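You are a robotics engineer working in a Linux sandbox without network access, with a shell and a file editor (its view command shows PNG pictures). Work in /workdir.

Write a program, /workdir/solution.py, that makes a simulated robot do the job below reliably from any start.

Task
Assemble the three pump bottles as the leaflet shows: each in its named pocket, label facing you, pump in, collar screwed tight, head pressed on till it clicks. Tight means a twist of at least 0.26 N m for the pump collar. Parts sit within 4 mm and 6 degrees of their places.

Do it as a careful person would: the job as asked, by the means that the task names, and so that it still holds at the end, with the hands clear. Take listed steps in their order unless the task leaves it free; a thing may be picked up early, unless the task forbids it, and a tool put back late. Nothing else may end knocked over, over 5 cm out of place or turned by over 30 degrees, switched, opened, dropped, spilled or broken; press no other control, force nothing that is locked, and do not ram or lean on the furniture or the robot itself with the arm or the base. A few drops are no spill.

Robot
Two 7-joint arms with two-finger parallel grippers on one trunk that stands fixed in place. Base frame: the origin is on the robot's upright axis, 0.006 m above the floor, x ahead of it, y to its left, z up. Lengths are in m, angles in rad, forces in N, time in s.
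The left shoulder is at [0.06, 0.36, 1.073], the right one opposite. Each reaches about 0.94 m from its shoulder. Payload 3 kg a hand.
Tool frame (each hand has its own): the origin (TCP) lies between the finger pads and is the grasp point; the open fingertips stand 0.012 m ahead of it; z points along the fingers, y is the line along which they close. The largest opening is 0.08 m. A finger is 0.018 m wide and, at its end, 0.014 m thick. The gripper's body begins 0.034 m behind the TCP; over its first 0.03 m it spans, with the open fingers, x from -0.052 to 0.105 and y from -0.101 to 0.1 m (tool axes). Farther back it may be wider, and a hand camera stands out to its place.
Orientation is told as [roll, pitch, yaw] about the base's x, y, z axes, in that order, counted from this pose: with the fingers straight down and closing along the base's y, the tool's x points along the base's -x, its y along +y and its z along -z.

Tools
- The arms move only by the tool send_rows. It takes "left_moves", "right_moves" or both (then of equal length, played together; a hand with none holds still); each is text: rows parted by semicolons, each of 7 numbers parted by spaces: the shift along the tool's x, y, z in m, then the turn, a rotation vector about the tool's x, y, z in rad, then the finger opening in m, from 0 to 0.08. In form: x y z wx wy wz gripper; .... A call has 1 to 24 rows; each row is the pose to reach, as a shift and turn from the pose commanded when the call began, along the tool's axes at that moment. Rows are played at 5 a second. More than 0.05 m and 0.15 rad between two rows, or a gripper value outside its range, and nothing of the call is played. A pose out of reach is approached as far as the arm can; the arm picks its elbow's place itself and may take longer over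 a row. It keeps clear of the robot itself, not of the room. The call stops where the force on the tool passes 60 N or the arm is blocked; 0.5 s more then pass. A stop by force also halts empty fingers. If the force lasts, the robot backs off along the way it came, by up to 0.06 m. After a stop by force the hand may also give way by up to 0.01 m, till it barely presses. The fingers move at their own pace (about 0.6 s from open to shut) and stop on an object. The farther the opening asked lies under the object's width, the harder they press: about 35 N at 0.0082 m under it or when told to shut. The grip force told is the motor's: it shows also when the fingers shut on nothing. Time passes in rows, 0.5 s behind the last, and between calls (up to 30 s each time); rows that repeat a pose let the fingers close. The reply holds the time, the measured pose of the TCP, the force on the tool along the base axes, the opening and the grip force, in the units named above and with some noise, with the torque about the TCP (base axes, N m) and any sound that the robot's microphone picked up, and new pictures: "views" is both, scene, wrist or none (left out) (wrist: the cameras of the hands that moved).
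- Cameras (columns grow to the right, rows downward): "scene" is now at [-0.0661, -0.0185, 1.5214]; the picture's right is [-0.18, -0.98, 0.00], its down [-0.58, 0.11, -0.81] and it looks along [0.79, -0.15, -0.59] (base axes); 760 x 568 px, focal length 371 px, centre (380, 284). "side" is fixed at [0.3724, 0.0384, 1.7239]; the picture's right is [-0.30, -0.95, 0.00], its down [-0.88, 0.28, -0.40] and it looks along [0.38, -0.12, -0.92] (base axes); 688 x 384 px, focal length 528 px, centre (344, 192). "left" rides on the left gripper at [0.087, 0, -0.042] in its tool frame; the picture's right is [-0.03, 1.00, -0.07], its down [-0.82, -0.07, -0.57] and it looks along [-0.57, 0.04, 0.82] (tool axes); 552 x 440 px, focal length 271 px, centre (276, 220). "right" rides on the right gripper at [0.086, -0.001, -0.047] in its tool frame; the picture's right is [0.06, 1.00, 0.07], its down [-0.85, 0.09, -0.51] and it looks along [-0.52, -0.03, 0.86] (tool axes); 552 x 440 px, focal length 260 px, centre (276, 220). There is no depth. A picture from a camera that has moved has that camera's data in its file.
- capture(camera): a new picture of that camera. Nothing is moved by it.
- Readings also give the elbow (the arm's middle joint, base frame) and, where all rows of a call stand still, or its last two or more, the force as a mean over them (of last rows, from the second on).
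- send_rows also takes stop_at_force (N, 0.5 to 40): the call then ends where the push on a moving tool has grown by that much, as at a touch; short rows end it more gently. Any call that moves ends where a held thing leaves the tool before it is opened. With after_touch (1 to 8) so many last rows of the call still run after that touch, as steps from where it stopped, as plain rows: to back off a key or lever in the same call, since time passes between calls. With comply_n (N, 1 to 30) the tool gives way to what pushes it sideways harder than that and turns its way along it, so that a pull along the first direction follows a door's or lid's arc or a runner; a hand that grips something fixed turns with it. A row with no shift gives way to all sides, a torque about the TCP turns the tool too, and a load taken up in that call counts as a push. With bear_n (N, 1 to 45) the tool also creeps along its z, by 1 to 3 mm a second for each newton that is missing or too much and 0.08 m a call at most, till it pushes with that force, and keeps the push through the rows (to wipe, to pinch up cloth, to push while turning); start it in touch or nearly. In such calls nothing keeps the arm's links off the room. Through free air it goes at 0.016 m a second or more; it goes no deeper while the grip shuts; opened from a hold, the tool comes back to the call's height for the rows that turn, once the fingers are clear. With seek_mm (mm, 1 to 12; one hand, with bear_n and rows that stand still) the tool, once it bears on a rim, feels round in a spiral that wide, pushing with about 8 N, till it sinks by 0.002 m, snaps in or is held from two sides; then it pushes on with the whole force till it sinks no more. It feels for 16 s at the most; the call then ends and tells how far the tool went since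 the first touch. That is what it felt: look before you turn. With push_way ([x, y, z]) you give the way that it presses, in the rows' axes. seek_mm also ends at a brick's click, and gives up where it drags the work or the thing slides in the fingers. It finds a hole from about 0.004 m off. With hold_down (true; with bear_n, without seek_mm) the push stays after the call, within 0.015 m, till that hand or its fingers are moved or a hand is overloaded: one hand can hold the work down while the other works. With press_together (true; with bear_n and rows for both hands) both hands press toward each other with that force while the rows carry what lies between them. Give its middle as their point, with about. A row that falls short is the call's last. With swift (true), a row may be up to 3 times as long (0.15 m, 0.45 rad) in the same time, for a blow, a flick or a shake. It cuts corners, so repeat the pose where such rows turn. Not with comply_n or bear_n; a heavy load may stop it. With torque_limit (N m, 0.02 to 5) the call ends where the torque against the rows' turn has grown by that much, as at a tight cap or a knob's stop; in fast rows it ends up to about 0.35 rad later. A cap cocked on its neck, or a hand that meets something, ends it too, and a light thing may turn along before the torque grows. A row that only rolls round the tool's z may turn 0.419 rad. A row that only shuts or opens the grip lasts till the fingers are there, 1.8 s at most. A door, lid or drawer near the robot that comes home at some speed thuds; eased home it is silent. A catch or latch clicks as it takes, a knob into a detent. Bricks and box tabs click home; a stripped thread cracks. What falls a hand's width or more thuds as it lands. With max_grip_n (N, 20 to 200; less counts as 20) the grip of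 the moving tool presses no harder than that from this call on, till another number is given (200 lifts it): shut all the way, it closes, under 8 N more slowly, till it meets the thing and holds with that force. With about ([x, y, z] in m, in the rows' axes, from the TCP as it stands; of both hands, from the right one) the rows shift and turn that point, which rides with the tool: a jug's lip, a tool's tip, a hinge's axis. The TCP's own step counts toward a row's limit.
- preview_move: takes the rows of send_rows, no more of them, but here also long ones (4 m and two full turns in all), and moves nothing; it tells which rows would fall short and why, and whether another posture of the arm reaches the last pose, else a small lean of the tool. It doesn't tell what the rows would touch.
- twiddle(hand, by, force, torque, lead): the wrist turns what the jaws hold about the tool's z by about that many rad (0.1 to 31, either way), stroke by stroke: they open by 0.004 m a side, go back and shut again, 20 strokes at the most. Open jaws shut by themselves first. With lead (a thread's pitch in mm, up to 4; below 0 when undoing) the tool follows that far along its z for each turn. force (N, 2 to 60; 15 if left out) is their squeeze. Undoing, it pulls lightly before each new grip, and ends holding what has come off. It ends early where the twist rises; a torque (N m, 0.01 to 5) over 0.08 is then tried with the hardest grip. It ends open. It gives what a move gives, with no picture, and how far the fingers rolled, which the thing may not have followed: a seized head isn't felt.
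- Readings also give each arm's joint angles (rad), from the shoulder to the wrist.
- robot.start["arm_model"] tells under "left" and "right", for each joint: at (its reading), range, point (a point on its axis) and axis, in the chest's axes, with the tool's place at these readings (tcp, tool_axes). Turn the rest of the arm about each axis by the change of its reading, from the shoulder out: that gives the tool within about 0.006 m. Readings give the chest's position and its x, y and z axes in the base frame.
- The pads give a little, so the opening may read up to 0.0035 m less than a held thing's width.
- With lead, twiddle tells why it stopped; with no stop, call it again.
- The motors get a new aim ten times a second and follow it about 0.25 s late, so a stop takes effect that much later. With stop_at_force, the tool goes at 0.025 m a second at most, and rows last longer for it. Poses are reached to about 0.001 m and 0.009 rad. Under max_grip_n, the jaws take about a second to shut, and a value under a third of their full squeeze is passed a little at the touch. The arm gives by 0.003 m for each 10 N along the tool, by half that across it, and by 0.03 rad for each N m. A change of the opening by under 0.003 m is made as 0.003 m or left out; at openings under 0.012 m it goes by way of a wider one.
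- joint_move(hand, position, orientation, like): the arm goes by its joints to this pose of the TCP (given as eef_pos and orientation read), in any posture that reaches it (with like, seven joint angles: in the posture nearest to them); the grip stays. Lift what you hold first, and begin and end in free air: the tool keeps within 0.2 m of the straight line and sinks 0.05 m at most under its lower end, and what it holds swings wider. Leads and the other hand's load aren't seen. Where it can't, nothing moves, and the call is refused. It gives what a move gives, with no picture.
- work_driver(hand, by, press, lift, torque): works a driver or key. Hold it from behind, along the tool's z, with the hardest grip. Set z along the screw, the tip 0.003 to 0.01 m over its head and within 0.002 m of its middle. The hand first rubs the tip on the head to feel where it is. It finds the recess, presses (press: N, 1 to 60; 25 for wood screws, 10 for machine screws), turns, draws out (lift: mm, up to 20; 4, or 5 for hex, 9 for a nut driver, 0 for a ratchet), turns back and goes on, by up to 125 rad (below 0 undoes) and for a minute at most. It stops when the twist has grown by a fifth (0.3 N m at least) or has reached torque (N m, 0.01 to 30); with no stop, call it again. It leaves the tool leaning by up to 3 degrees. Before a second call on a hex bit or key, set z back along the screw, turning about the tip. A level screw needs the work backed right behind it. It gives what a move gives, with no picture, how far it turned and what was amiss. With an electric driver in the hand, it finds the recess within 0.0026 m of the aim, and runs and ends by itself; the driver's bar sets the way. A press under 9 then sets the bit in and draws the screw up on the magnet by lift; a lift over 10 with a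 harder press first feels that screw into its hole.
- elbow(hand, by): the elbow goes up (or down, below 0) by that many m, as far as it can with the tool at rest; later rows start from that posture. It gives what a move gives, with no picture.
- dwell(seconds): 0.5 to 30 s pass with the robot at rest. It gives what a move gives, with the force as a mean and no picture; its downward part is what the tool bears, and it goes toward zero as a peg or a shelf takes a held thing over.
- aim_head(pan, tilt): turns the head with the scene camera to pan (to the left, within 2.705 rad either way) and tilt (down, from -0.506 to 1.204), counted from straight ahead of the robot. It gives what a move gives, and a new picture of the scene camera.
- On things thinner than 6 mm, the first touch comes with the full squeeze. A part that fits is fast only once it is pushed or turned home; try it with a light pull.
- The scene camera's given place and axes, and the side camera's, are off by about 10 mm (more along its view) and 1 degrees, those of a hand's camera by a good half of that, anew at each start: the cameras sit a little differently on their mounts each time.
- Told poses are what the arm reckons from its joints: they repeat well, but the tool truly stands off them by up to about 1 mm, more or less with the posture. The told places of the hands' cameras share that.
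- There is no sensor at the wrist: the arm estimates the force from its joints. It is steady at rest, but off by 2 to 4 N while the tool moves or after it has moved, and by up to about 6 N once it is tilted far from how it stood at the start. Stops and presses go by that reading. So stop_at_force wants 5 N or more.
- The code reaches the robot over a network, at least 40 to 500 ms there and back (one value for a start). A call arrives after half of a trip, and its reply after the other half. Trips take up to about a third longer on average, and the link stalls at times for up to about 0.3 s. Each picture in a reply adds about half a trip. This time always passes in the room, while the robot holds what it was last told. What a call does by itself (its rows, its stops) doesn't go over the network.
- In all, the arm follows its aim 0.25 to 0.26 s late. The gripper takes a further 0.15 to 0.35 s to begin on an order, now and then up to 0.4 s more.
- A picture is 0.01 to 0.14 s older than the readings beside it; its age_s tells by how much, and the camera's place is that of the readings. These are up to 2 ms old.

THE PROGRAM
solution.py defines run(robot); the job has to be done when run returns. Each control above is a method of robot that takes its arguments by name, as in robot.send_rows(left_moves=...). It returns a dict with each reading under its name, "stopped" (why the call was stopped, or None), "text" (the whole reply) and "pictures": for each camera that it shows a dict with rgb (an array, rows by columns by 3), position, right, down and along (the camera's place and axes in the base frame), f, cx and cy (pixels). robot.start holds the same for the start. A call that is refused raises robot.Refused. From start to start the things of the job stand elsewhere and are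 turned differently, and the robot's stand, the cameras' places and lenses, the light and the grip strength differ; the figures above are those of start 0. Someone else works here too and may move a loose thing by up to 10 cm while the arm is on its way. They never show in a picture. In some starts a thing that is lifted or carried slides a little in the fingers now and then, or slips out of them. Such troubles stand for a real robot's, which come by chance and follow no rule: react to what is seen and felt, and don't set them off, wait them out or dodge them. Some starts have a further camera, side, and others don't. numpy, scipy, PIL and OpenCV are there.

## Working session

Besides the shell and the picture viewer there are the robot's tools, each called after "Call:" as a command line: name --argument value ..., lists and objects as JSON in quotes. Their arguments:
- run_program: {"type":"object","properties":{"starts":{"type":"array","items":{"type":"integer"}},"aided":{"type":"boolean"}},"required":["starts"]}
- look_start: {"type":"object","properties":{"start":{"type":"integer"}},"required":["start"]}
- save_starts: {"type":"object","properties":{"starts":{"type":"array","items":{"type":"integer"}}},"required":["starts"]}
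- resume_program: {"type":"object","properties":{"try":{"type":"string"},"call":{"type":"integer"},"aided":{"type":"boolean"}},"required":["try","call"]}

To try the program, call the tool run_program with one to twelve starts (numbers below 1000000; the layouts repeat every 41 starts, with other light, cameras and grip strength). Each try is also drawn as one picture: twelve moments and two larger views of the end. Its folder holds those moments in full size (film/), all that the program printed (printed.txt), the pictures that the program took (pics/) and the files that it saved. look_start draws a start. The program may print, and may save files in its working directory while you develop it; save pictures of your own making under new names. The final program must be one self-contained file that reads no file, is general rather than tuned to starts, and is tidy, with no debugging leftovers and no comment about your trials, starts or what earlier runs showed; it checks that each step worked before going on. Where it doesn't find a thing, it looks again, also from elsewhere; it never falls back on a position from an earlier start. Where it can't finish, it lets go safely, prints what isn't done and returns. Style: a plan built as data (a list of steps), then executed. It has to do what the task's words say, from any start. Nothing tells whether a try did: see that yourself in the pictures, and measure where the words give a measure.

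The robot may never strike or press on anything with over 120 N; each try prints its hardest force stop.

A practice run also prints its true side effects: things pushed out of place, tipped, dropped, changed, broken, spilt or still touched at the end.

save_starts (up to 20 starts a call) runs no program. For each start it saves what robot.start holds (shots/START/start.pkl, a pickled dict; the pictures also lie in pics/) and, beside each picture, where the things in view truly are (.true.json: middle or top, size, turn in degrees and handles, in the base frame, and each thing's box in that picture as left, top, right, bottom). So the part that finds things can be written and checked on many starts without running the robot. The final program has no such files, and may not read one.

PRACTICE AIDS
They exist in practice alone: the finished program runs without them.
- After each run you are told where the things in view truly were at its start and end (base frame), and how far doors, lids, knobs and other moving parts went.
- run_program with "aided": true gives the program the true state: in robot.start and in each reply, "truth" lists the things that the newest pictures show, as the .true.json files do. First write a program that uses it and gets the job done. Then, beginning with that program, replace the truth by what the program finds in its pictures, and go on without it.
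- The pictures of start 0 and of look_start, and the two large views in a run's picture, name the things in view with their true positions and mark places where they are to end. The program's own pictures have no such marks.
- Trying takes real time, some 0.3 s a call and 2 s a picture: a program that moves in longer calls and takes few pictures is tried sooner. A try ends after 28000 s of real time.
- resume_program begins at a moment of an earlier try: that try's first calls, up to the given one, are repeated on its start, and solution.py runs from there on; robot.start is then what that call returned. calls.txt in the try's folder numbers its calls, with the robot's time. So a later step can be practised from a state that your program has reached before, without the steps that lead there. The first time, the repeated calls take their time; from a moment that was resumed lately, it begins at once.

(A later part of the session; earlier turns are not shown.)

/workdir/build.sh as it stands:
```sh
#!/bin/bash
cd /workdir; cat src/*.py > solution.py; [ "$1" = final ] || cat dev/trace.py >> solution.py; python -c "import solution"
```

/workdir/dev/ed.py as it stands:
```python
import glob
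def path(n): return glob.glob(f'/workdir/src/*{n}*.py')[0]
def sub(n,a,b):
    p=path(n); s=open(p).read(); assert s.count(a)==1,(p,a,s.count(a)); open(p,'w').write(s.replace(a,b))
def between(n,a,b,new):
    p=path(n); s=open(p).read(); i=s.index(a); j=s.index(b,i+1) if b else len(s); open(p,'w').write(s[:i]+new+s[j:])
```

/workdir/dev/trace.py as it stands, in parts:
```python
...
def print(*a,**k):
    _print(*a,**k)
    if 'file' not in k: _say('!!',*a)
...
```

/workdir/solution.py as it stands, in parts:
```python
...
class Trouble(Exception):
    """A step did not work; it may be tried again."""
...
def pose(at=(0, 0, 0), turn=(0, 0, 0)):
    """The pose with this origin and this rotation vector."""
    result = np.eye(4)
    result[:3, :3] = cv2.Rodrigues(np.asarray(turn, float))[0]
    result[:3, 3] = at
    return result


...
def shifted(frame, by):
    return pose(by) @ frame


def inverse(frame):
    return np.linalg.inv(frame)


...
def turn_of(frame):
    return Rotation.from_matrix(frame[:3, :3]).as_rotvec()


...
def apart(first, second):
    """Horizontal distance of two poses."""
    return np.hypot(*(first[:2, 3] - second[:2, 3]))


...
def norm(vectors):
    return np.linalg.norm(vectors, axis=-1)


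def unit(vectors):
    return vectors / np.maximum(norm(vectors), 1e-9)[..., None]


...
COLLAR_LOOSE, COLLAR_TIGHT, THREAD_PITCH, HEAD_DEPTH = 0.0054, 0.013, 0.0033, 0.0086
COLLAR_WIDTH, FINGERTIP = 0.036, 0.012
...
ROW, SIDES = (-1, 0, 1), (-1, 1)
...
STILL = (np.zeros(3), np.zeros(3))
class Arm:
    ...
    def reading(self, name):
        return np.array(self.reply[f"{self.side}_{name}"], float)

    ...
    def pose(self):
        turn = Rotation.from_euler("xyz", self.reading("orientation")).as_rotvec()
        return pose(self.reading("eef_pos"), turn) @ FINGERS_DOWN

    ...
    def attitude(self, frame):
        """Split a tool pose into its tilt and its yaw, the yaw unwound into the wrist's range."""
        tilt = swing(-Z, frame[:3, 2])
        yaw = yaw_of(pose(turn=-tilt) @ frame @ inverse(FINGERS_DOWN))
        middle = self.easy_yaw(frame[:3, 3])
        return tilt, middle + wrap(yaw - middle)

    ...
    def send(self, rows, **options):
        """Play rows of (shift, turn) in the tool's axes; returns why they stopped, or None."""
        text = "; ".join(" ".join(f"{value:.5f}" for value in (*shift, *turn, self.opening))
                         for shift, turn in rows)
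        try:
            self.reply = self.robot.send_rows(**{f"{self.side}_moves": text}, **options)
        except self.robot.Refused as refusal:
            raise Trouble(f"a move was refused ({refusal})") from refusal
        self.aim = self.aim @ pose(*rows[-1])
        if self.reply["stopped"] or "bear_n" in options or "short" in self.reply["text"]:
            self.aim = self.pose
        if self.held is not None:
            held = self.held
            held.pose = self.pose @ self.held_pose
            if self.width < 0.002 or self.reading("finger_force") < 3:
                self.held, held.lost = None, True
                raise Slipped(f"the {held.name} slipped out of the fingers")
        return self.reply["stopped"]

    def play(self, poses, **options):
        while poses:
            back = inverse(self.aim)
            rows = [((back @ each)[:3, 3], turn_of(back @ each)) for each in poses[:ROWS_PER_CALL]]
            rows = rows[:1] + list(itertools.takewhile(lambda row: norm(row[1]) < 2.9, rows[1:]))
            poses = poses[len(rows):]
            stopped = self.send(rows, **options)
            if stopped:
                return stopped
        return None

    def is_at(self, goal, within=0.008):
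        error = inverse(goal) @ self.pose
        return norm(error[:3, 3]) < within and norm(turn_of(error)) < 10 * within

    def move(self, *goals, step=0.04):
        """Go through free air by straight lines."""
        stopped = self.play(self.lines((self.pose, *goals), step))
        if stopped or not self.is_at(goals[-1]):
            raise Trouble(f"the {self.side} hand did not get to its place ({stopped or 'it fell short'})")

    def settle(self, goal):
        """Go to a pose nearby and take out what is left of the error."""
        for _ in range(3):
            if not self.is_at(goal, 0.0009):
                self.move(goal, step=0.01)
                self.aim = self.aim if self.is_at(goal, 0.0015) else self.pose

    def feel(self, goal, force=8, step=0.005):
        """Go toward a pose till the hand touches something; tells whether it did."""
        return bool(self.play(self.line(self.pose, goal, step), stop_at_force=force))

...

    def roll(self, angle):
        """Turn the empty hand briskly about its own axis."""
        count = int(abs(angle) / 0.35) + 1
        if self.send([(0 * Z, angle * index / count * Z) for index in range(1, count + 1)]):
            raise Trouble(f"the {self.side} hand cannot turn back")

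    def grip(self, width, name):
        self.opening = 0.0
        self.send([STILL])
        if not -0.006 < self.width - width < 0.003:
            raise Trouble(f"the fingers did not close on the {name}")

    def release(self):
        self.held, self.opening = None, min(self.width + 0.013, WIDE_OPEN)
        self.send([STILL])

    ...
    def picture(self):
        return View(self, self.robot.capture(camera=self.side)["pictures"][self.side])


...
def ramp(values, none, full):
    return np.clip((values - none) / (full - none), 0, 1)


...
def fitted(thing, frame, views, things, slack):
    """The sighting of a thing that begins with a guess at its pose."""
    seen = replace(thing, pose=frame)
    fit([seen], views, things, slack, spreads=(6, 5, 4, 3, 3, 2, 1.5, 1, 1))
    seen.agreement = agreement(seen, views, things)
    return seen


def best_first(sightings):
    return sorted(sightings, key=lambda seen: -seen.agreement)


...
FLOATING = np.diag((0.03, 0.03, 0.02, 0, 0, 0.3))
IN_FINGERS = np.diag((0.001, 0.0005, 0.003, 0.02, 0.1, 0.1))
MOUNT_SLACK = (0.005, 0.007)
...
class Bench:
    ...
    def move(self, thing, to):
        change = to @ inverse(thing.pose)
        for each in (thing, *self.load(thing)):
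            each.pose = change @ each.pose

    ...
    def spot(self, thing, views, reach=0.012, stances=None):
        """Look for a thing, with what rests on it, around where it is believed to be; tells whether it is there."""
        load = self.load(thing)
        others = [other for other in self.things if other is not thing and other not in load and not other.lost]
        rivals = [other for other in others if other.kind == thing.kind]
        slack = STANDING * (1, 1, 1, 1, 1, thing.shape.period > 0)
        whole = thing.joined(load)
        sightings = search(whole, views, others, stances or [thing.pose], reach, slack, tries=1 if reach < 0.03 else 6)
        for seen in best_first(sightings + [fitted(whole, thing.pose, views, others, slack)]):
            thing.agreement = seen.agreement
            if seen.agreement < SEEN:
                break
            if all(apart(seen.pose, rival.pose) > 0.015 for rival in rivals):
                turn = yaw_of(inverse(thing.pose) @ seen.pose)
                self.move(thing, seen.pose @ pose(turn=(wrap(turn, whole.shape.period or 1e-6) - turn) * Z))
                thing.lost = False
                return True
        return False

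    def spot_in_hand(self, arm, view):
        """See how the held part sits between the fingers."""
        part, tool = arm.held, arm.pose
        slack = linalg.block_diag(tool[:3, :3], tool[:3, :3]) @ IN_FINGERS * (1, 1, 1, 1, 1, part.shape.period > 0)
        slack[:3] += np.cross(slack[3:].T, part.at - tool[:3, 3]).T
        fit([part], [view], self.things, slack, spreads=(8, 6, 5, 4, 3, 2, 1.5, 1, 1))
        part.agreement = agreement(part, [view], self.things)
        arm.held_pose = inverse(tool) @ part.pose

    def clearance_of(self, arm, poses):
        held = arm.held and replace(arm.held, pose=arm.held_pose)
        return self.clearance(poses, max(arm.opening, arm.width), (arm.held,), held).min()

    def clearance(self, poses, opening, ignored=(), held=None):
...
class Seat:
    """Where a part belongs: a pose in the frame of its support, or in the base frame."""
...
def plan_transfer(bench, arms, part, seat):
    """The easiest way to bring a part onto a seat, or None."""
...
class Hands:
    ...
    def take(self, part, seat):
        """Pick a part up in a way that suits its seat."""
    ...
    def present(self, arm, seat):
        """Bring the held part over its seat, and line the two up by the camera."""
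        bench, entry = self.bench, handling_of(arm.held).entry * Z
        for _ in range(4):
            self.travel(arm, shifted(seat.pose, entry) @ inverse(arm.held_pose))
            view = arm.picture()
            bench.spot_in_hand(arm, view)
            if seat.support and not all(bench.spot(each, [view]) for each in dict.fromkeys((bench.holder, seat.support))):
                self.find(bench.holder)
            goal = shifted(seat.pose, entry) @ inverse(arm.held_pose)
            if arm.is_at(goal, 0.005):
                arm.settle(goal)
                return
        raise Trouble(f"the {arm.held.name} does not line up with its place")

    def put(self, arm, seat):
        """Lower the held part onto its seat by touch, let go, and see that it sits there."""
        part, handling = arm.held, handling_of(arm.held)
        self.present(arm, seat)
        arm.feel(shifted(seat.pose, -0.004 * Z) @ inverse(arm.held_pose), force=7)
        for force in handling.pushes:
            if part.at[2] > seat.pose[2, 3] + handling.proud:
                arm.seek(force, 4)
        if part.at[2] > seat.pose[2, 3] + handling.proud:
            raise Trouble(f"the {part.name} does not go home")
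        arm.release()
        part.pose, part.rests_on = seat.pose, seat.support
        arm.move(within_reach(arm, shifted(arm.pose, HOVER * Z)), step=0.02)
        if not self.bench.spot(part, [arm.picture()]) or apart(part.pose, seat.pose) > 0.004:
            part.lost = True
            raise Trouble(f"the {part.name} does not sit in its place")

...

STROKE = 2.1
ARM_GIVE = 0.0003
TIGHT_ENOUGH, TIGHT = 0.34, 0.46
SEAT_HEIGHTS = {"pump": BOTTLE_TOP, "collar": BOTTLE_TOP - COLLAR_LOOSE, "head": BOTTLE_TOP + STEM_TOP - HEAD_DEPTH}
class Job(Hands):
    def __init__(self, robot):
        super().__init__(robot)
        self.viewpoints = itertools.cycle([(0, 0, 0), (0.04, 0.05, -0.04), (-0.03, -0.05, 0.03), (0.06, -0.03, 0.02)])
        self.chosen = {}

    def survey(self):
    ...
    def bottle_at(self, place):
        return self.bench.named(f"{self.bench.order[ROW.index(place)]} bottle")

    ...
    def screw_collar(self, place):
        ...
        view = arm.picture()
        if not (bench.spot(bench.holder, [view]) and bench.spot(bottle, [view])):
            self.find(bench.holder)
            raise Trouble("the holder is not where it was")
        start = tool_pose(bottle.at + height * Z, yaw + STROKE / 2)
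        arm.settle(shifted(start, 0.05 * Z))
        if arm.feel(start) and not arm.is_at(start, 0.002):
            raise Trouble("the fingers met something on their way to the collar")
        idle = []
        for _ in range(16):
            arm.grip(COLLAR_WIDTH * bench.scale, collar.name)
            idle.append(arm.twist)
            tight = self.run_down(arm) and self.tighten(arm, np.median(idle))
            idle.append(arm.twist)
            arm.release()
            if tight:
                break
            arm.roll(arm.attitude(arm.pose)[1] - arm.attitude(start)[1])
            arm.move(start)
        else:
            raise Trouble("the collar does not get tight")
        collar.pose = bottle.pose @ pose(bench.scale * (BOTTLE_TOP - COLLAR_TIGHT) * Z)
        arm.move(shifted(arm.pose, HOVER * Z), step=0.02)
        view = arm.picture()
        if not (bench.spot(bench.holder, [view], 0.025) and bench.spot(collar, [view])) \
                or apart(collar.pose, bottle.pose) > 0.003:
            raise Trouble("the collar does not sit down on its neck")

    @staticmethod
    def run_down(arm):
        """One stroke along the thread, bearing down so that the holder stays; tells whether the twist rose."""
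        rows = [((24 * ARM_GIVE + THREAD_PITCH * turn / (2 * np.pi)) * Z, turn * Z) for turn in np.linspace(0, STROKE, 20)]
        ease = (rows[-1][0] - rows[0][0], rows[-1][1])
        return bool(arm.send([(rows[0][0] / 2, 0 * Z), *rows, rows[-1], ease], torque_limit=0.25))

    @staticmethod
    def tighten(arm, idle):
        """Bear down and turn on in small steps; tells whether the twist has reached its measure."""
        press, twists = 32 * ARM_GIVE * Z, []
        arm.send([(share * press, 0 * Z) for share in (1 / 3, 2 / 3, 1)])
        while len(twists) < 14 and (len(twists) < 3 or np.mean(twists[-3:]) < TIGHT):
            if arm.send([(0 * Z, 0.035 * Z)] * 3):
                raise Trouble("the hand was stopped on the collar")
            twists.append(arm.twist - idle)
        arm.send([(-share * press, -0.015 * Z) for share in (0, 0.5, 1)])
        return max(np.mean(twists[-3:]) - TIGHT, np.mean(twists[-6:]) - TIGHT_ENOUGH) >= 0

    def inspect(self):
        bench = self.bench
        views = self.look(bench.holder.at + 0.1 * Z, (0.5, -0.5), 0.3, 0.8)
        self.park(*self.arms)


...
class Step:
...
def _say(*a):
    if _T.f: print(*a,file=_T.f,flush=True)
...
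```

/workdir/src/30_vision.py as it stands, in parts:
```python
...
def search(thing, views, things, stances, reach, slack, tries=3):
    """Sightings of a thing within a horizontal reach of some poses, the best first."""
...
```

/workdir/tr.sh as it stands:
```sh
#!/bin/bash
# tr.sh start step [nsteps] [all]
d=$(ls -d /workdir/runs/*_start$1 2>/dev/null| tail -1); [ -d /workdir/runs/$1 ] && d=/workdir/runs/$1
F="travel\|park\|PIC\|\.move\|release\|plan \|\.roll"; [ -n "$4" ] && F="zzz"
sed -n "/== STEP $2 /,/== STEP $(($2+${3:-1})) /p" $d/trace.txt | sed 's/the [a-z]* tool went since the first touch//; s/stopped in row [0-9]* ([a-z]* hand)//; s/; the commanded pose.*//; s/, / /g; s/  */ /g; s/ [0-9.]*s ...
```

```bash
cd /workdir; cat > dev/sc.py <<'EOF'
import sys,re,glob
for f in sys.argv[1:]:
    print(f)
    for l in open(f+'/trace.txt'):
        if 'STEP' in l and 'screw' in l: print('\n',l.split()[2],end=': ')
        m=re.search(r'\.(grip|run_down|tighten) \[.*?, .*?, (.*?)\] \[.*?, .*?, (.*?)\] F \[.*?, .*?, (.*?)\] M (\S+)',l)
        if m and 'screw' in l:
            if m[1]=='grip': y0=float(m[3])
            elif m[1]=='run_down': print('| %.1f'%((y0-float(m[3]))%6.283)+('S' if 'torque' in l else ''),end=' '); first=1
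            else: print(('F'+m[4]+' ')*first+'%d'%round(float(m[5])*10),end=' '); first=0
    print()
EOF
python dev/sc.py runs/021_start{100,101,10}; ./tr.sh 100 14 3; ./tr.sh 101 14 | head -24
```

```text
runs/021_start100

 9: | 2.1 | 1.1S F15.7 0 -1 -1 0 -1 0 0 0 -1 -1 0 0 -4 1 -1 -2 | 2.1 | 2.1 | 0.8S F16.5 -1 -3 0 0 0 0 1 -2 0 -2 -1 -3 -2 -2 -1 -2 | 2.1 | 1.8S F16.2 1 2 3 2 4 4 5 6 2 
 11: | 0.1S F15.4 -2 -1 0 1 0 0 0 0 0 0 -1 -2 1 -2 0 -1 | 2.1 | 2.1 | 0.4S F16.0 -3 0 -2 -3 -1 -2 -2 -2 -2 0 -1 1 1 -1 -1 -1 | 0.2S F18.6 -2 -2 0 1 0 -2 -2 -2 -2 1 0 0 -1 0 -1 -1 | 2.1 | 0.3S F18.8 0 0 -1 -1 0 -1 0 -1 -1 0 -1 -1 -1 -2 -1 -2 | 0.2S F16.1 -2 -2 0 0 0 -2 0 0 -1 1 1 -1 0 1 0 1 | 0.3S F15.5 -2 -2 -2 2 0 -2 -1 -2 0 -2 -1 -1 -1 -1 -1 0 | 0.2S F16.3 -1 0 -2 0 0 -1 -1 0 1 1 0 1 -2 0 -1 0 | 1.7S F15.8 -1 0 4 4 5 1 
 13: | 2.1 | 2.1 | 2.1 | 2.1 | 2.1 | 2.1 | 0.5S F22.0 -1 1 5 4 6 2 
runs/021_start101

 9: | 2.1 | 2.1 | 2.1 | 2.1 | 0.4S F20.2 0 0 1 0 1 0 1 1 0 1 1 0 0 -1 0 0 | 1.6S F21.4 1 0 0 0 0 1 2 0 0 0 0 0 0 0 0 0 | 1.9S F21.7 0 2 3 6 5 7 3 
 11: | 2.1 | 2.1 | 2.1 | 2.1 | 2.1 | 2.1 | 0.6S F22.1 -1 2 3 3 2 3 3 4 3 3 4 5 5 2 
 13: | 2.1 | 0.9S F22.1 1 0 0 0 0 0 0 0 0 -1 -1 0 0 0 0 0 | 2.1 | 0.4S F21.1 2 1 0 1 1 2 1 2 1 0 0 0 0 1 0 0 | 2.1 | 2.1 | 2.1 | 0.4S F22.0 0 2 1 1 1 3 4 5 5 1 
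runs/021_start10

 9: | 2.1 | 2.1 | 2.1 | 2.1 | 2.1 | 2.1 | 0.3S F16.9 -2 -1 0 1 3 1 0 1 2 2 1 1 0 0 1 -1 | 2.1 | 0.6S F17.1 -1 0 1 2 2 1 1 2 1 1 2 1 1 2 2 0 | 2.1S F16.8 -1 2 2 1 1 1 1 1 2 2 0 2 2 2 2 -1 | 0.3S F16.0 -1 0 2 1 2 1 2 1 1 1 2 2 1 1 1 -2 | 2.1 | 0.3S F14.7 -1 -1 2 1 2 1 1 2 2 2 1 2 2 3 2 -3 | 0.0S F16.5 -2 0 0 1 0 1 1 2 2 3 1 -1 2 1 1 -2 | 0.2S F16.0 -2 0 2 2 1 2 1 2 0 1 1 1 1 1 3 -2 | 0.3S F13.4 -2 -1 -1 2 1 2 2 2 2 1 3 2 1 1 1 -2 | 0.2S F19.1 -1 0 2 3 3 3 3 2 3 2 2 2 3 4 3 0 
== STEP 14 press the left head on after call 472
475 spot first head True 0.78 moved [ 0.6 -1.2 0. ] -0.2 err [ 0.8 -1.2 0.1] yaw 0 tilt 0/0
477 845.9 r bring.take.feel [0.661 -0.1313 0.7667] [-0.002 0.0 1.695] F [1.5 1.8 -0.6] M 0.17 w 0.0316 0
478 847.0 r bring.take.grip [0.661 -0.1313 0.7669] [-0.002 0.0 1.695] F [1.6 1.7 -0.6] M 0.16 w 0.0216 48
481 inhand first head 0.61 [ 1.1 -1. -1.4] [ 1.9 -1.1 0.3] err [-1.1 -0.3 1.6] yaw 1 tilt 2/1
481 spot holder True 0.73 moved [ 1. -1. 0.] 0.4 err [ 0.4 -1.3 0. ] yaw -0 tilt 0/0
481 spot brown bottle True 0.72 moved [0.8 0.7 0. ] -2.9 err [ 0.5 -0.4 0.4] yaw -3 tilt 0/0
483 inhand first head 0.61 [ 0.2 -0.1 0.2] [ 0.1 -0.3 -0. ] err [-1.7 -0.7 0.6] yaw 1 tilt 1/2
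483 spot holder True 0.75 moved [-0.3 0. 0. ] 0.1 err [ 0.1 -1.3 0. ] yaw 0 tilt 0/0
483 spot brown bottle True 0.71 moved [0.3 0. 0. ] -0.5 err [ 0.3 -0.4 0.4] yaw -3 tilt 0/0
486 857.8 r bring.put.feel [0.5651 0.1974 0.9123] [0.037 0.019 0.041] F [0.0 0.6 0.1] M 0.03 w 0.0216 48 TOUCH
487 863.4 r bring.put.seek [0.5628 0.1972 0.9042] [0.033 0.019 0.04] F [-3.0 -0.1 0.2] M -0.09 w 0.0216 48 : [-0.0018 -0.0002 -0.0077] heard: snap : it sank and bears again or is held from two sides
490 spot first head True 0.64 moved [-0.8 -0.3 0. ] -0.7 err [-0.2 -1. -0.1] yaw 0 tilt 0/2
== STEP 15 press the middle head on after call 490
492 spot third head True 0.72 moved [ 0.7 -0.9 0. ] -0.5 err [ 0.8 -0.2 0.1] yaw 0 tilt 0/0
494 883.4 r bring.take.feel [0.6554 -0.2113 0.7651] [0.002 -0.002 2.199] F [-1.3 1.7 -0.2] M -0.03 w 0.0316 0
495 884.6 r bring.take.grip [0.6555 -0.2113 0.7651] [0.002 -0.002 2.199] F [-1.0 1.4 -0.6] M -0.03 w 0.0216 48
498 inhand third head 0.56 [ 1. -0.2 -0.3] [ 1.3 -0.5 0.3] err [-1.3 -0.2 0.6] yaw 1 tilt 1/0
498 spot holder True 0.73 moved [-0.4 0.1 0. ] -0.0 err [-0.4 -1.2 0. ] yaw 0 tilt 0/0
498 spot green bottle True 0.72 moved [0.5 0.5 0. ] -5.4 err [ 0. -0.6 0.4] yaw -1 tilt 0/0
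500 inhand third head 0.57 [-0.1 -0.1 -0.6] [ 0.6 0.5 -0.3] err [-1.8 -0.9 0.9] yaw 1 tilt 1/2
500 spot holder True 0.75 moved [ 0.2 -0.2 0. ] -0.0 err [-0.1 -1.4 0. ] yaw 0 tilt 0/0
500 spot green bottle True 0.71 moved [0.2 0. 0. ] 0.4 err [ 0.5 -0.7 0.4] yaw -0 tilt 0/0
502 894.9 r bring.put.feel [0.5745 0.1205 0.911] [0.034 0.002 0.084] F [-1.7 0.7 1.0] M -0.31 w 0.0216 48 TOUCH
503 912.3 r bring.put.seek [0.5747 0.1208 0.9109] [0.04 -0.007 0.089] F [-0.2 2.8 5.7] M -0.09 w 0.0216 48 : [-0.0001 -0.0001 -0.0001]
504 929.0 r bring.put.seek [0.5749 0.121 0.9108] [0.042 -0.007 0.098] F [-0.6 0.2 7.0] M -0.03 w 0.0216 48 : [0.0001 0.0002 -0.0001]
!! Trying to press the middle head on: the third head does not go home.
505 931.8 r back_off.feel [0.5741 0.1212 0.9566] [0.033 -0.002 0.08] F [-0.8 1.4 -2.8] M -0.25 w 0.0216 48
507 inhand third head 0.58 [0.2 0. 0.1] [0.1 0.5 0. ] err [-1.5 0.1 1.1] yaw 1 tilt 1/2
507 spot holder True 0.74 moved [-0. 0.2 0. ] 0.0 err [-0.1 -1.1 0. ] yaw 0 tilt 0/0
507 spot green bottle True 0.71 moved [0.4 0. 0. ] 1.2 err [ 0.9 -0.4 0.4] yaw 0 tilt 0/0
510 936.0 r bring.put.feel [0.5743 0.1202 0.9108] [0.032 -0.007 0.103] F [-0.6 0.4 0.7] M -0.15 w 0.0216 48 TOUCH
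511 942.0 r bring.put.seek [0.5732 0.1206 0.9026] [0.03 -0.002 0.103] F [0.2 -0.1 -0.7] M -0.13 w 0.0216 48 : [-0.0009 -0.0002 -0.0075] heard: snap : it sank and bears again or is held from two sides
514 spot third head True 0.67 moved [-1.5 -0.7 0. ] -0.8 err [-0.4 -1.2 -0.1] yaw 0 tilt 0/2
== STEP 16 press the right head on after call 514
516 spot second head True 0.71 moved [ 0.9 -0.7 0. ] -0.6 err [ 0.2 -0.6 0.1] yaw -0 tilt 0/0
518 960.3 r bring.take.feel [0.6382 -0.0544 0.7655] [0.002 0.002 1.241] F [0.6 -1.3 0.7] M 0.02 w 0.0316 0
519 961.9 r bring.take.grip [0.6382 -0.0544 0.7654] [0.002 0.002 1.241] F [0.6 -1.3 0.6] M 0.0 w 0.0216 48
522 inhand second head 0.44 [ 1. 0.1 -1. ] [ 0.6 0.7 -1.5] err [-1.8 -0.7 1.1] yaw 1 tilt 1/0
522 spot holder True 0.73 moved [0.2 0.4 0. ] 0.0 err [ 0. -0.7 0. ] yaw 0 tilt 0/0
522 spot blue bottle True 0.75 moved [-0. 0.2 0. ] 5.7 err [1.2 0. 0.4] yaw -0 tilt 0/0
524 inhand second head 0.48 [-0.3 0.3 -0.2] [-0.3 -0.2 0.2] err [-0.9 -0.6 0.9] yaw 0 tilt 0/1
524 spot holder True 0.74 moved [-0.1 0.1 0. ] 0.1 err [-0. -0.5 0. ] yaw 0 tilt 0/0
524 spot blue bottle True 0.73 moved [0.2 0.1 0. ] -0.2 err [1.4 0.2 0.4] yaw -1 tilt 0/0
526 971.0 r bring.put.feel [0.5822 0.0441 0.9107] [0.012 -0.009 0.305] F [-1.1 0.1 -1.1] M -0.04 w 0.0216 48 TOUCH
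527 988.2 r bring.put.seek [0.5838 0.0464 0.9095] [0.012 -0.012 0.306] F [-1.1 -1.0 6.7] M -0.01 w 0.0216 48 : [0.002 0.0027 -0.0012]
528 1004.9 r bring.put.seek [0.5871 0.0463 0.9098] [0.014 -0.011 0.307] F [-0.7 0.2 6.4] M 0.02 w 0.0216 48 : [0.0034 -0.0003 0.0004]
!! Trying to press the right head on: the second head does not go home.
529 1007.7 r back_off.feel [0.5875 0.0456 0.9564] [0.012 -0.009 0.305] F [-1.3 -0.8 -2.9] M -0.2 w 0.0216 48
531 inhand second head 0.48 [ 0.6 -0.5 -0.1] [ 0.1 0.8 -0.7] err [-1.2 -1.3 1.6] yaw 1 tilt 1/0
531 spot holder True 0.74 moved [-0. -0.5 0. ] -0.1 err [-0.1 -1.1 0. ] yaw 0 tilt 0/0
531 spot blue bottle True 0.75 moved [-0.8 -0.3 0. ] 2.3 err [ 0.5 -0.5 0.4] yaw 1 tilt 0/0
534 1011.9 r bring.put.feel [0.5817 0.0432 0.9109] [0.009 -0.022 0.332] F [0.0 -0.1 0.2] M 0.03 w 0.0216 48 TOUCH
535 1029.1 r bring.put.seek [0.5823 0.0439 0.911] [0.012 -0.028 0.314] F [-0.2 -0.7 7.7] M -0.13 w 0.0216 48 : [0.0001 0.0002 -0.0001]
536 1045.8 r bring.put.seek [0.5822 0.0434 0.911] [0.014 -0.028 0.346] F [1.1 0.7 3.7] M -0.04 w 0.0216 48 : [-0.0001 -0.0005 0.0]
!! Trying to press the right head on: the second head does not go home.
537 1048.6 r back_off.feel [0.5813 0.0431 0.9567] [0.005 -0.026 0.337] F [-0.6 -0.1 -3.0] M -0.26 w 0.0216 48
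539 inhand second head 0.45 [ 0.1 0.1 -0.3] [-0.2 0.3 0.1] err [-1.6 -1.8 1.6] yaw 1 tilt 0/0
539 spot holder True 0.73 moved [0.3 0.2 0. ] 0.2 err [ 0.2 -0.9 0. ] yaw 0 tilt 0/0
539 spot blue bottle True 0.74 moved [1.1 0.1 0. ] -2.0 err [ 1.1 -0.2 0.4] yaw -1 tilt 0/0
541 inhand second head 0.45 [ 0.1 0.2 -0.1] [-0.1 -0.1 0. ] err [-1.5 -1.3 2. ] yaw 1 tilt 0/0
541 spot holder True 0.74 moved [0.1 0. 0. ] -0.1 err [ 0.3 -0.8 0. ] yaw 0 tilt 0/0
541 spot blue bottle True 0.75 moved [-0.3 -0.1 0. ] 1.0 err [ 0.7 -0.2 0.4] yaw -0 tilt 0/0
545 1055.3 r bring.put.feel [0.5823 0.0432 0.9107] [-0.003 -0.024 0.316] F [-2.1 0.3 -0.3] M -0.05 w 0.0216 48 TOUCH
546 1061.8 r bring.put.seek [0.5806 0.0432 0.9027] [0.002 -0.026 0.318] F [-1.4 0.4 1.6] M 0.08 w 0.0216 48 : [-0.0012 -0.0004 -0.0076] heard: snap : it sank and bears again or is held from two sides
549 spot second head True 0.61 moved [-1.9 -0.2 0. ] -0.3 err [ 0. -0.5 0.9] yaw 0 tilt 0/1
== STEP 17 check the finished set after call 549
== STEP 14 press the left head on after call 389
391 spot first head True 0.71 moved [-1. 0.8 -0. ] 0.3 err [-0.5 0.5 0.4] yaw -0 tilt 0/0
393 819.7 l bring.take.feel [0.628 -0.1243 0.7682] [0.002 0.002 -0.302] F [0.4 0.3 0.5] M 0.11 w 0.032 0
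394 820.9 l bring.take.grip [0.6281 -0.1243 0.7685] [0.002 0.002 -0.293] F [0.3 -0.1 0.6] M 0.1 w 0.0226 44
397 inhand first head 0.61 [ 0.9 0.8 -0.7] [-0.4 -0.7 -0.5] err [-1.2 0.3 2. ] yaw -1 tilt 1/0
397 spot holder True 0.75 moved [-0.5 -0.9 0. ] 0.5 err [1. 0.1 1.3] yaw -0 tilt 0/0
397 spot brown bottle True 0.75 moved [1.3 0.2 0. ] 0.8 err [1.7 0.9 1. ] yaw 2 tilt 0/0
400 829.7 l bring.put.feel [0.6023 0.2316 0.9184] [-0.005 0.011 0.194] F [0.0 0.6 -1.5] M 0.02 w 0.0226 44 TOUCH
401 846.8 l bring.put.seek [0.6056 0.233 0.9176] [-0.008 0.018 0.19] F [-2.1 0.3 7.0] M -0.14 w 0.0226 44 : [0.003 0.0015 -0.0006]
402 863.6 l bring.put.seek [0.6025 0.236 0.9174] [-0.011 0.016 0.194] F [-0.7 -0.3 7.2] M 0.02 w 0.0226 44 : [-0.0032 0.0032 -0.0002]
!! Trying to press the left head on: the first head does not go home.
403 866.5 l back_off.feel [0.6024 0.2374 0.9638] [-0.009 0.017 0.192] F [1.3 0.2 -2.3] M -0.04 w 0.0226 44
405 inhand first head 0.57 [ 0.4 0.1 -0.4] [ 0.3 1. -0.6] err [-2. -0.2 2.2] yaw -0 tilt 1/1
405 spot holder True 0.74 moved [ 0.1 -0.2 0. ] -0.2 err [ 0. -0. 1.3] yaw -1 tilt 0/0
405 spot brown bottle True 0.75 moved [ 0.3 -0.1 0. ] 1.7 err [1.4 0.7 1. ] yaw 1 tilt 0/0
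408 871.0 l bring.put.feel [0.6031 0.2313 0.9182] [0.002 -0.007 0.211] F [0.3 0.5 -1.4] M 0.11 w 0.0226 43 TOUCH
409 886.6 l bring.put.seek [0.6153 0.2336 0.8597] [0.106 0.068 0.21] F [0.8 0.9 1.3] M 0.05 w 0.0225 44 : [0.0118 0.0024 -0.0582] : it sank and bears again or is held from two sides
412 spot first head False 0.17 moved [0. 0. 0.] 0.0 err [-69.7 -56. 147. ] yaw 154 tilt 0/180
!! Trying to press the left head on: the first head does not sit in its place.
413 892.4 l back_off.feel [0.6143 0.2345 0.98] [0.105 0.066 0.209] F [1.3 0.7 -0.9] M -0.03 w 0.0355 0
417 spot first head False 0.09 moved [0. 0. 0.] 0.0 err [-69.7 -56. 147. ] yaw 154 tilt 0/180
421 spot first head True 0.73 moved [ 60.9 63.3 -141.6] 23.2 err [-8. 2.5 5.4] yaw 178 tilt 0/180
423 spot first head False 0.40 moved [0. 0. 0.] 0.0 err [-8. 2.5 5.4] yaw 178 tilt 0/180
427 spot first head True 0.64 moved [ 5.7 -2.6 -4.8] 4.3 err [-1.9 -1. 0.6] yaw -178 tilt 0/180
```

```bash
cd /workdir/dev; python - <<'EOF'
from ed import *
sub('arm','''        self.aim = self.aim @ pose(*rows[-1])
        if self.reply["stopped"] or "bear_n" in options or "short" in self.reply["text"]:
            self.aim = self.pose
''','''        self.follow_aim(pose(*rows[-1]), not self.reply["stopped"] and "bear_n" not in options)
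''')
sub('arm','''    def play(self''','''    def follow_aim(self, played, as_asked):
        """Keep an estimate of the commanded pose, from which the next rows count."""
        error = inverse(self.pose) @ self.aim @ played
        trust = 0.6 * (as_asked and self.is_at(self.aim @ played))
        self.aim = self.pose @ pose(trust * ramp(norm(played[:3, 3]), 0.3, 0) * error[:3, 3], trust * turn_of(error))

    def play(self''')
between('arm','        for _ in range(3):\n            if not self.is_at(goal, 0.0009)','    def feel','''        for within in (0.0006, 0.0008, 0.001):
            if not self.is_at(goal, within):
                self.move(goal, step=0.01)

''')
between('bench','    def spot_in_hand','    def clearance_of','''    def spot_in_hand(self, arm, view):
        """See how the held part is turned between the fingers, and whether it has slid."""
        part, tool = arm.held, arm.pose
        axes = linalg.block_diag(tool[:3, :3], tool[:3, :3]) * (1, 1, 1, 1, 1, part.shape.period > 0)
        axes[:3] += np.cross(axes[3:].T, part.at - tool[:3, 3]).T
        turned = [part.pose @ pose(turn=turn * Z) for turn in (0, 0.08, -0.08)]
        slid = [tool @ pose(shift * Z, nod * Y) @ arm.held_pose for shift in (0, 0.005) for nod in (0, 0.12, -0.12)]
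        firm, loose = (best_first(fitted(part, guess, [view], self.things, axes @ slack) for guess in guesses)[0]
                       for guesses, slack in ((turned, HELD_FIRM), (turned + slid[1:], HELD_LOOSE)))
        seen = loose if loose.agreement > firm.agreement + 0.1 else firm
        part.pose, part.agreement, arm.held_pose = seen.pose, seen.agreement, inverse(tool) @ seen.pose

''')
sub('bench','IN_FINGERS = np.diag((0.001, 0.0005, 0.003, 0.02, 0.1, 0.1))','HELD_FIRM = np.diag((0, 0.0005, 0, 0, 0, 0.1))\nHELD_LOOSE = np.diag((0.0002, 0.0005, 0.003, 0.01, 0.1, 0.1))')
sub('bench','thing.shape.period > 0)\n        whole','thing.shape.period > 0 and thing.rests_on is not self.holder)\n        whole')
sub('bench','''        for seen in best_first(sightings + [fitted(whole, thing.pose, views, others, slack)]):
''','''        sightings += [fitted(whole, thing.pose @ pose(turn=turn * Z), views, others, slack)
                      for turn in ((0, 0.06, -0.06) if slack[5, 5] and not load else (0,))]
        for seen in best_first(sightings):
''')
sub('hands','''        if not self.bench.spot(part, [arm.picture()]) or apart(part.pose, seat.pose) > 0.004:
''','''        view = arm.picture()
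        if seat.support:
            self.bench.spot(self.bench.holder, [view])
        if not self.bench.spot(part, [view]) or apart(part.pose, seat.pose) > (0.004 if seat.support else 0.01):
''')
between('job','        idle = []','        collar.pose = bottle','''        idle = []
        for _ in range(12):
            arm.grip(COLLAR_WIDTH * bench.scale, collar.name)
            idle.append(arm.twist)
            self.turned[place] += STROKE
            if self.turned[place] < FREE_THREAD:
                tight = self.run_down(arm, idle)
            else:
                tight = self.tighten(arm, np.median(idle))
            arm.release()
            if tight:
                break
            arm.roll_to(start)
        else:
            raise Trouble("the collar does not get tight")
''')
between('job','    @staticmethod\n    def run_down','    def inspect','''    @staticmethod
    def run_down(arm, idle):
        """One brisk stroke along the free part of the thread."""
        rows = [((0.002 + THREAD_PITCH * turn / (2 * np.pi)) * Z, turn * Z) for turn in np.linspace(0, STROKE, 9)]
        arm.send([*rows, (rows[-1][0] - rows[0][0], rows[-1][1])], torque_limit=0.6)
        idle.append(arm.twist)

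    @staticmethod
    def tighten(arm, idle):
        """Bear down, so that the holder stays, and turn in small steps; tells whether the twist reached its measure."""
        press, height, turned, twists = min(42.0, float(arm.reading("finger_force"))), arm.pose[2, 3], 0, [0] * 6
        arm.send([STILL] * 6, bear_n=press)
        while turned < STROKE:
            step = 0.1 if np.mean(twists[-2:]) < 0.15 else 0.035
            if arm.send([(0 * Z, step * Z)], bear_n=press):
                raise Trouble("the hand was stopped on the collar")
            turned += step
            twists.append(arm.twist - idle)
            if np.mean(twists[-3:]) > TIGHT or np.mean(twists[-6:]) > TIGHT_ENOUGH:
                break
        arm.send([(0 * Z, -0.015 * Z)] * 5, bear_n=1)
        return turned < STROKE

''')
sub('job','STROKE = 2.1\nARM_GIVE = 0.0003\nTIGHT_ENOUGH, TIGHT = 0.34, 0.46','STROKE, FREE_THREAD = 2.35, 12.0\nTIGHT_ENOUGH, TIGHT = 0.38, 0.46')
sub('job','        self.chosen = {}\n','        self.chosen, self.turned = {}, dict.fromkeys(ROW, 0.0)\n')
between('arm','    def roll(self','    def grip','''    def roll_to(self, goal):
        """Turn the empty hand briskly about its own axis, and go on to a pose close by."""
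        angle = self.attitude(self.aim)[1] - self.attitude(goal)[1]
        turns = np.linspace(0, angle, int(abs(angle) / 0.4) + 2)[1:]
        if self.play([self.aim @ pose(turn=turn * Z) for turn in turns] + [goal]) or not self.is_at(goal):
            raise Trouble(f"the {self.side} hand cannot turn back")

''')
EOF
cat > x1.py <<'EOF'

def _peck(self):
    bench=self.bench; seat=Seat(self.bottle_at(1), pose(bench.scale*SEAT_HEIGHTS['head']*Z))
    for part in [p for p in bench.things if p.kind=='head']:
        if plan_transfer(bench,self.arms,part,seat): break
    arm=self.take(part,seat).arm; self.present(arm,seat)
    g=seat.pose@inverse(arm.held_pose); ax=unit(g[:3,0]*(1,1,0))
    for d in (-4,4,-3,3,-2.2,2.2,-1.5,1.5,-.8,.8,0):
        t=shifted(g,d*.001*ax); arm.move(shifted(t,.012*Z),step=.005); arm.feel(shifted(t,-.003*Z),6,.002)
        e=(arm.pose[:3,3]-g[:3,3])*1e3; _say('PECK',d,'x %.1f y %.1f z %.1f'%(e@ax,e@np.cross(Z,ax),e[2]),'snap' in arm.reply['text'])
        if 'snap' in arm.reply['text']: break
        arm.move(shifted(arm.pose,(.012-e[2]*.001)*Z),step=.005)
PLAN=PLAN[:3]+[s for s in PLAN[5:14] if s.arguments[-1]==1]+[Step('peck',_peck)]
ATTEMPTS=2
EOF
cd ..; ./build.sh; cat dev/x1.py >> solution.py
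```

```text
(no output)
```

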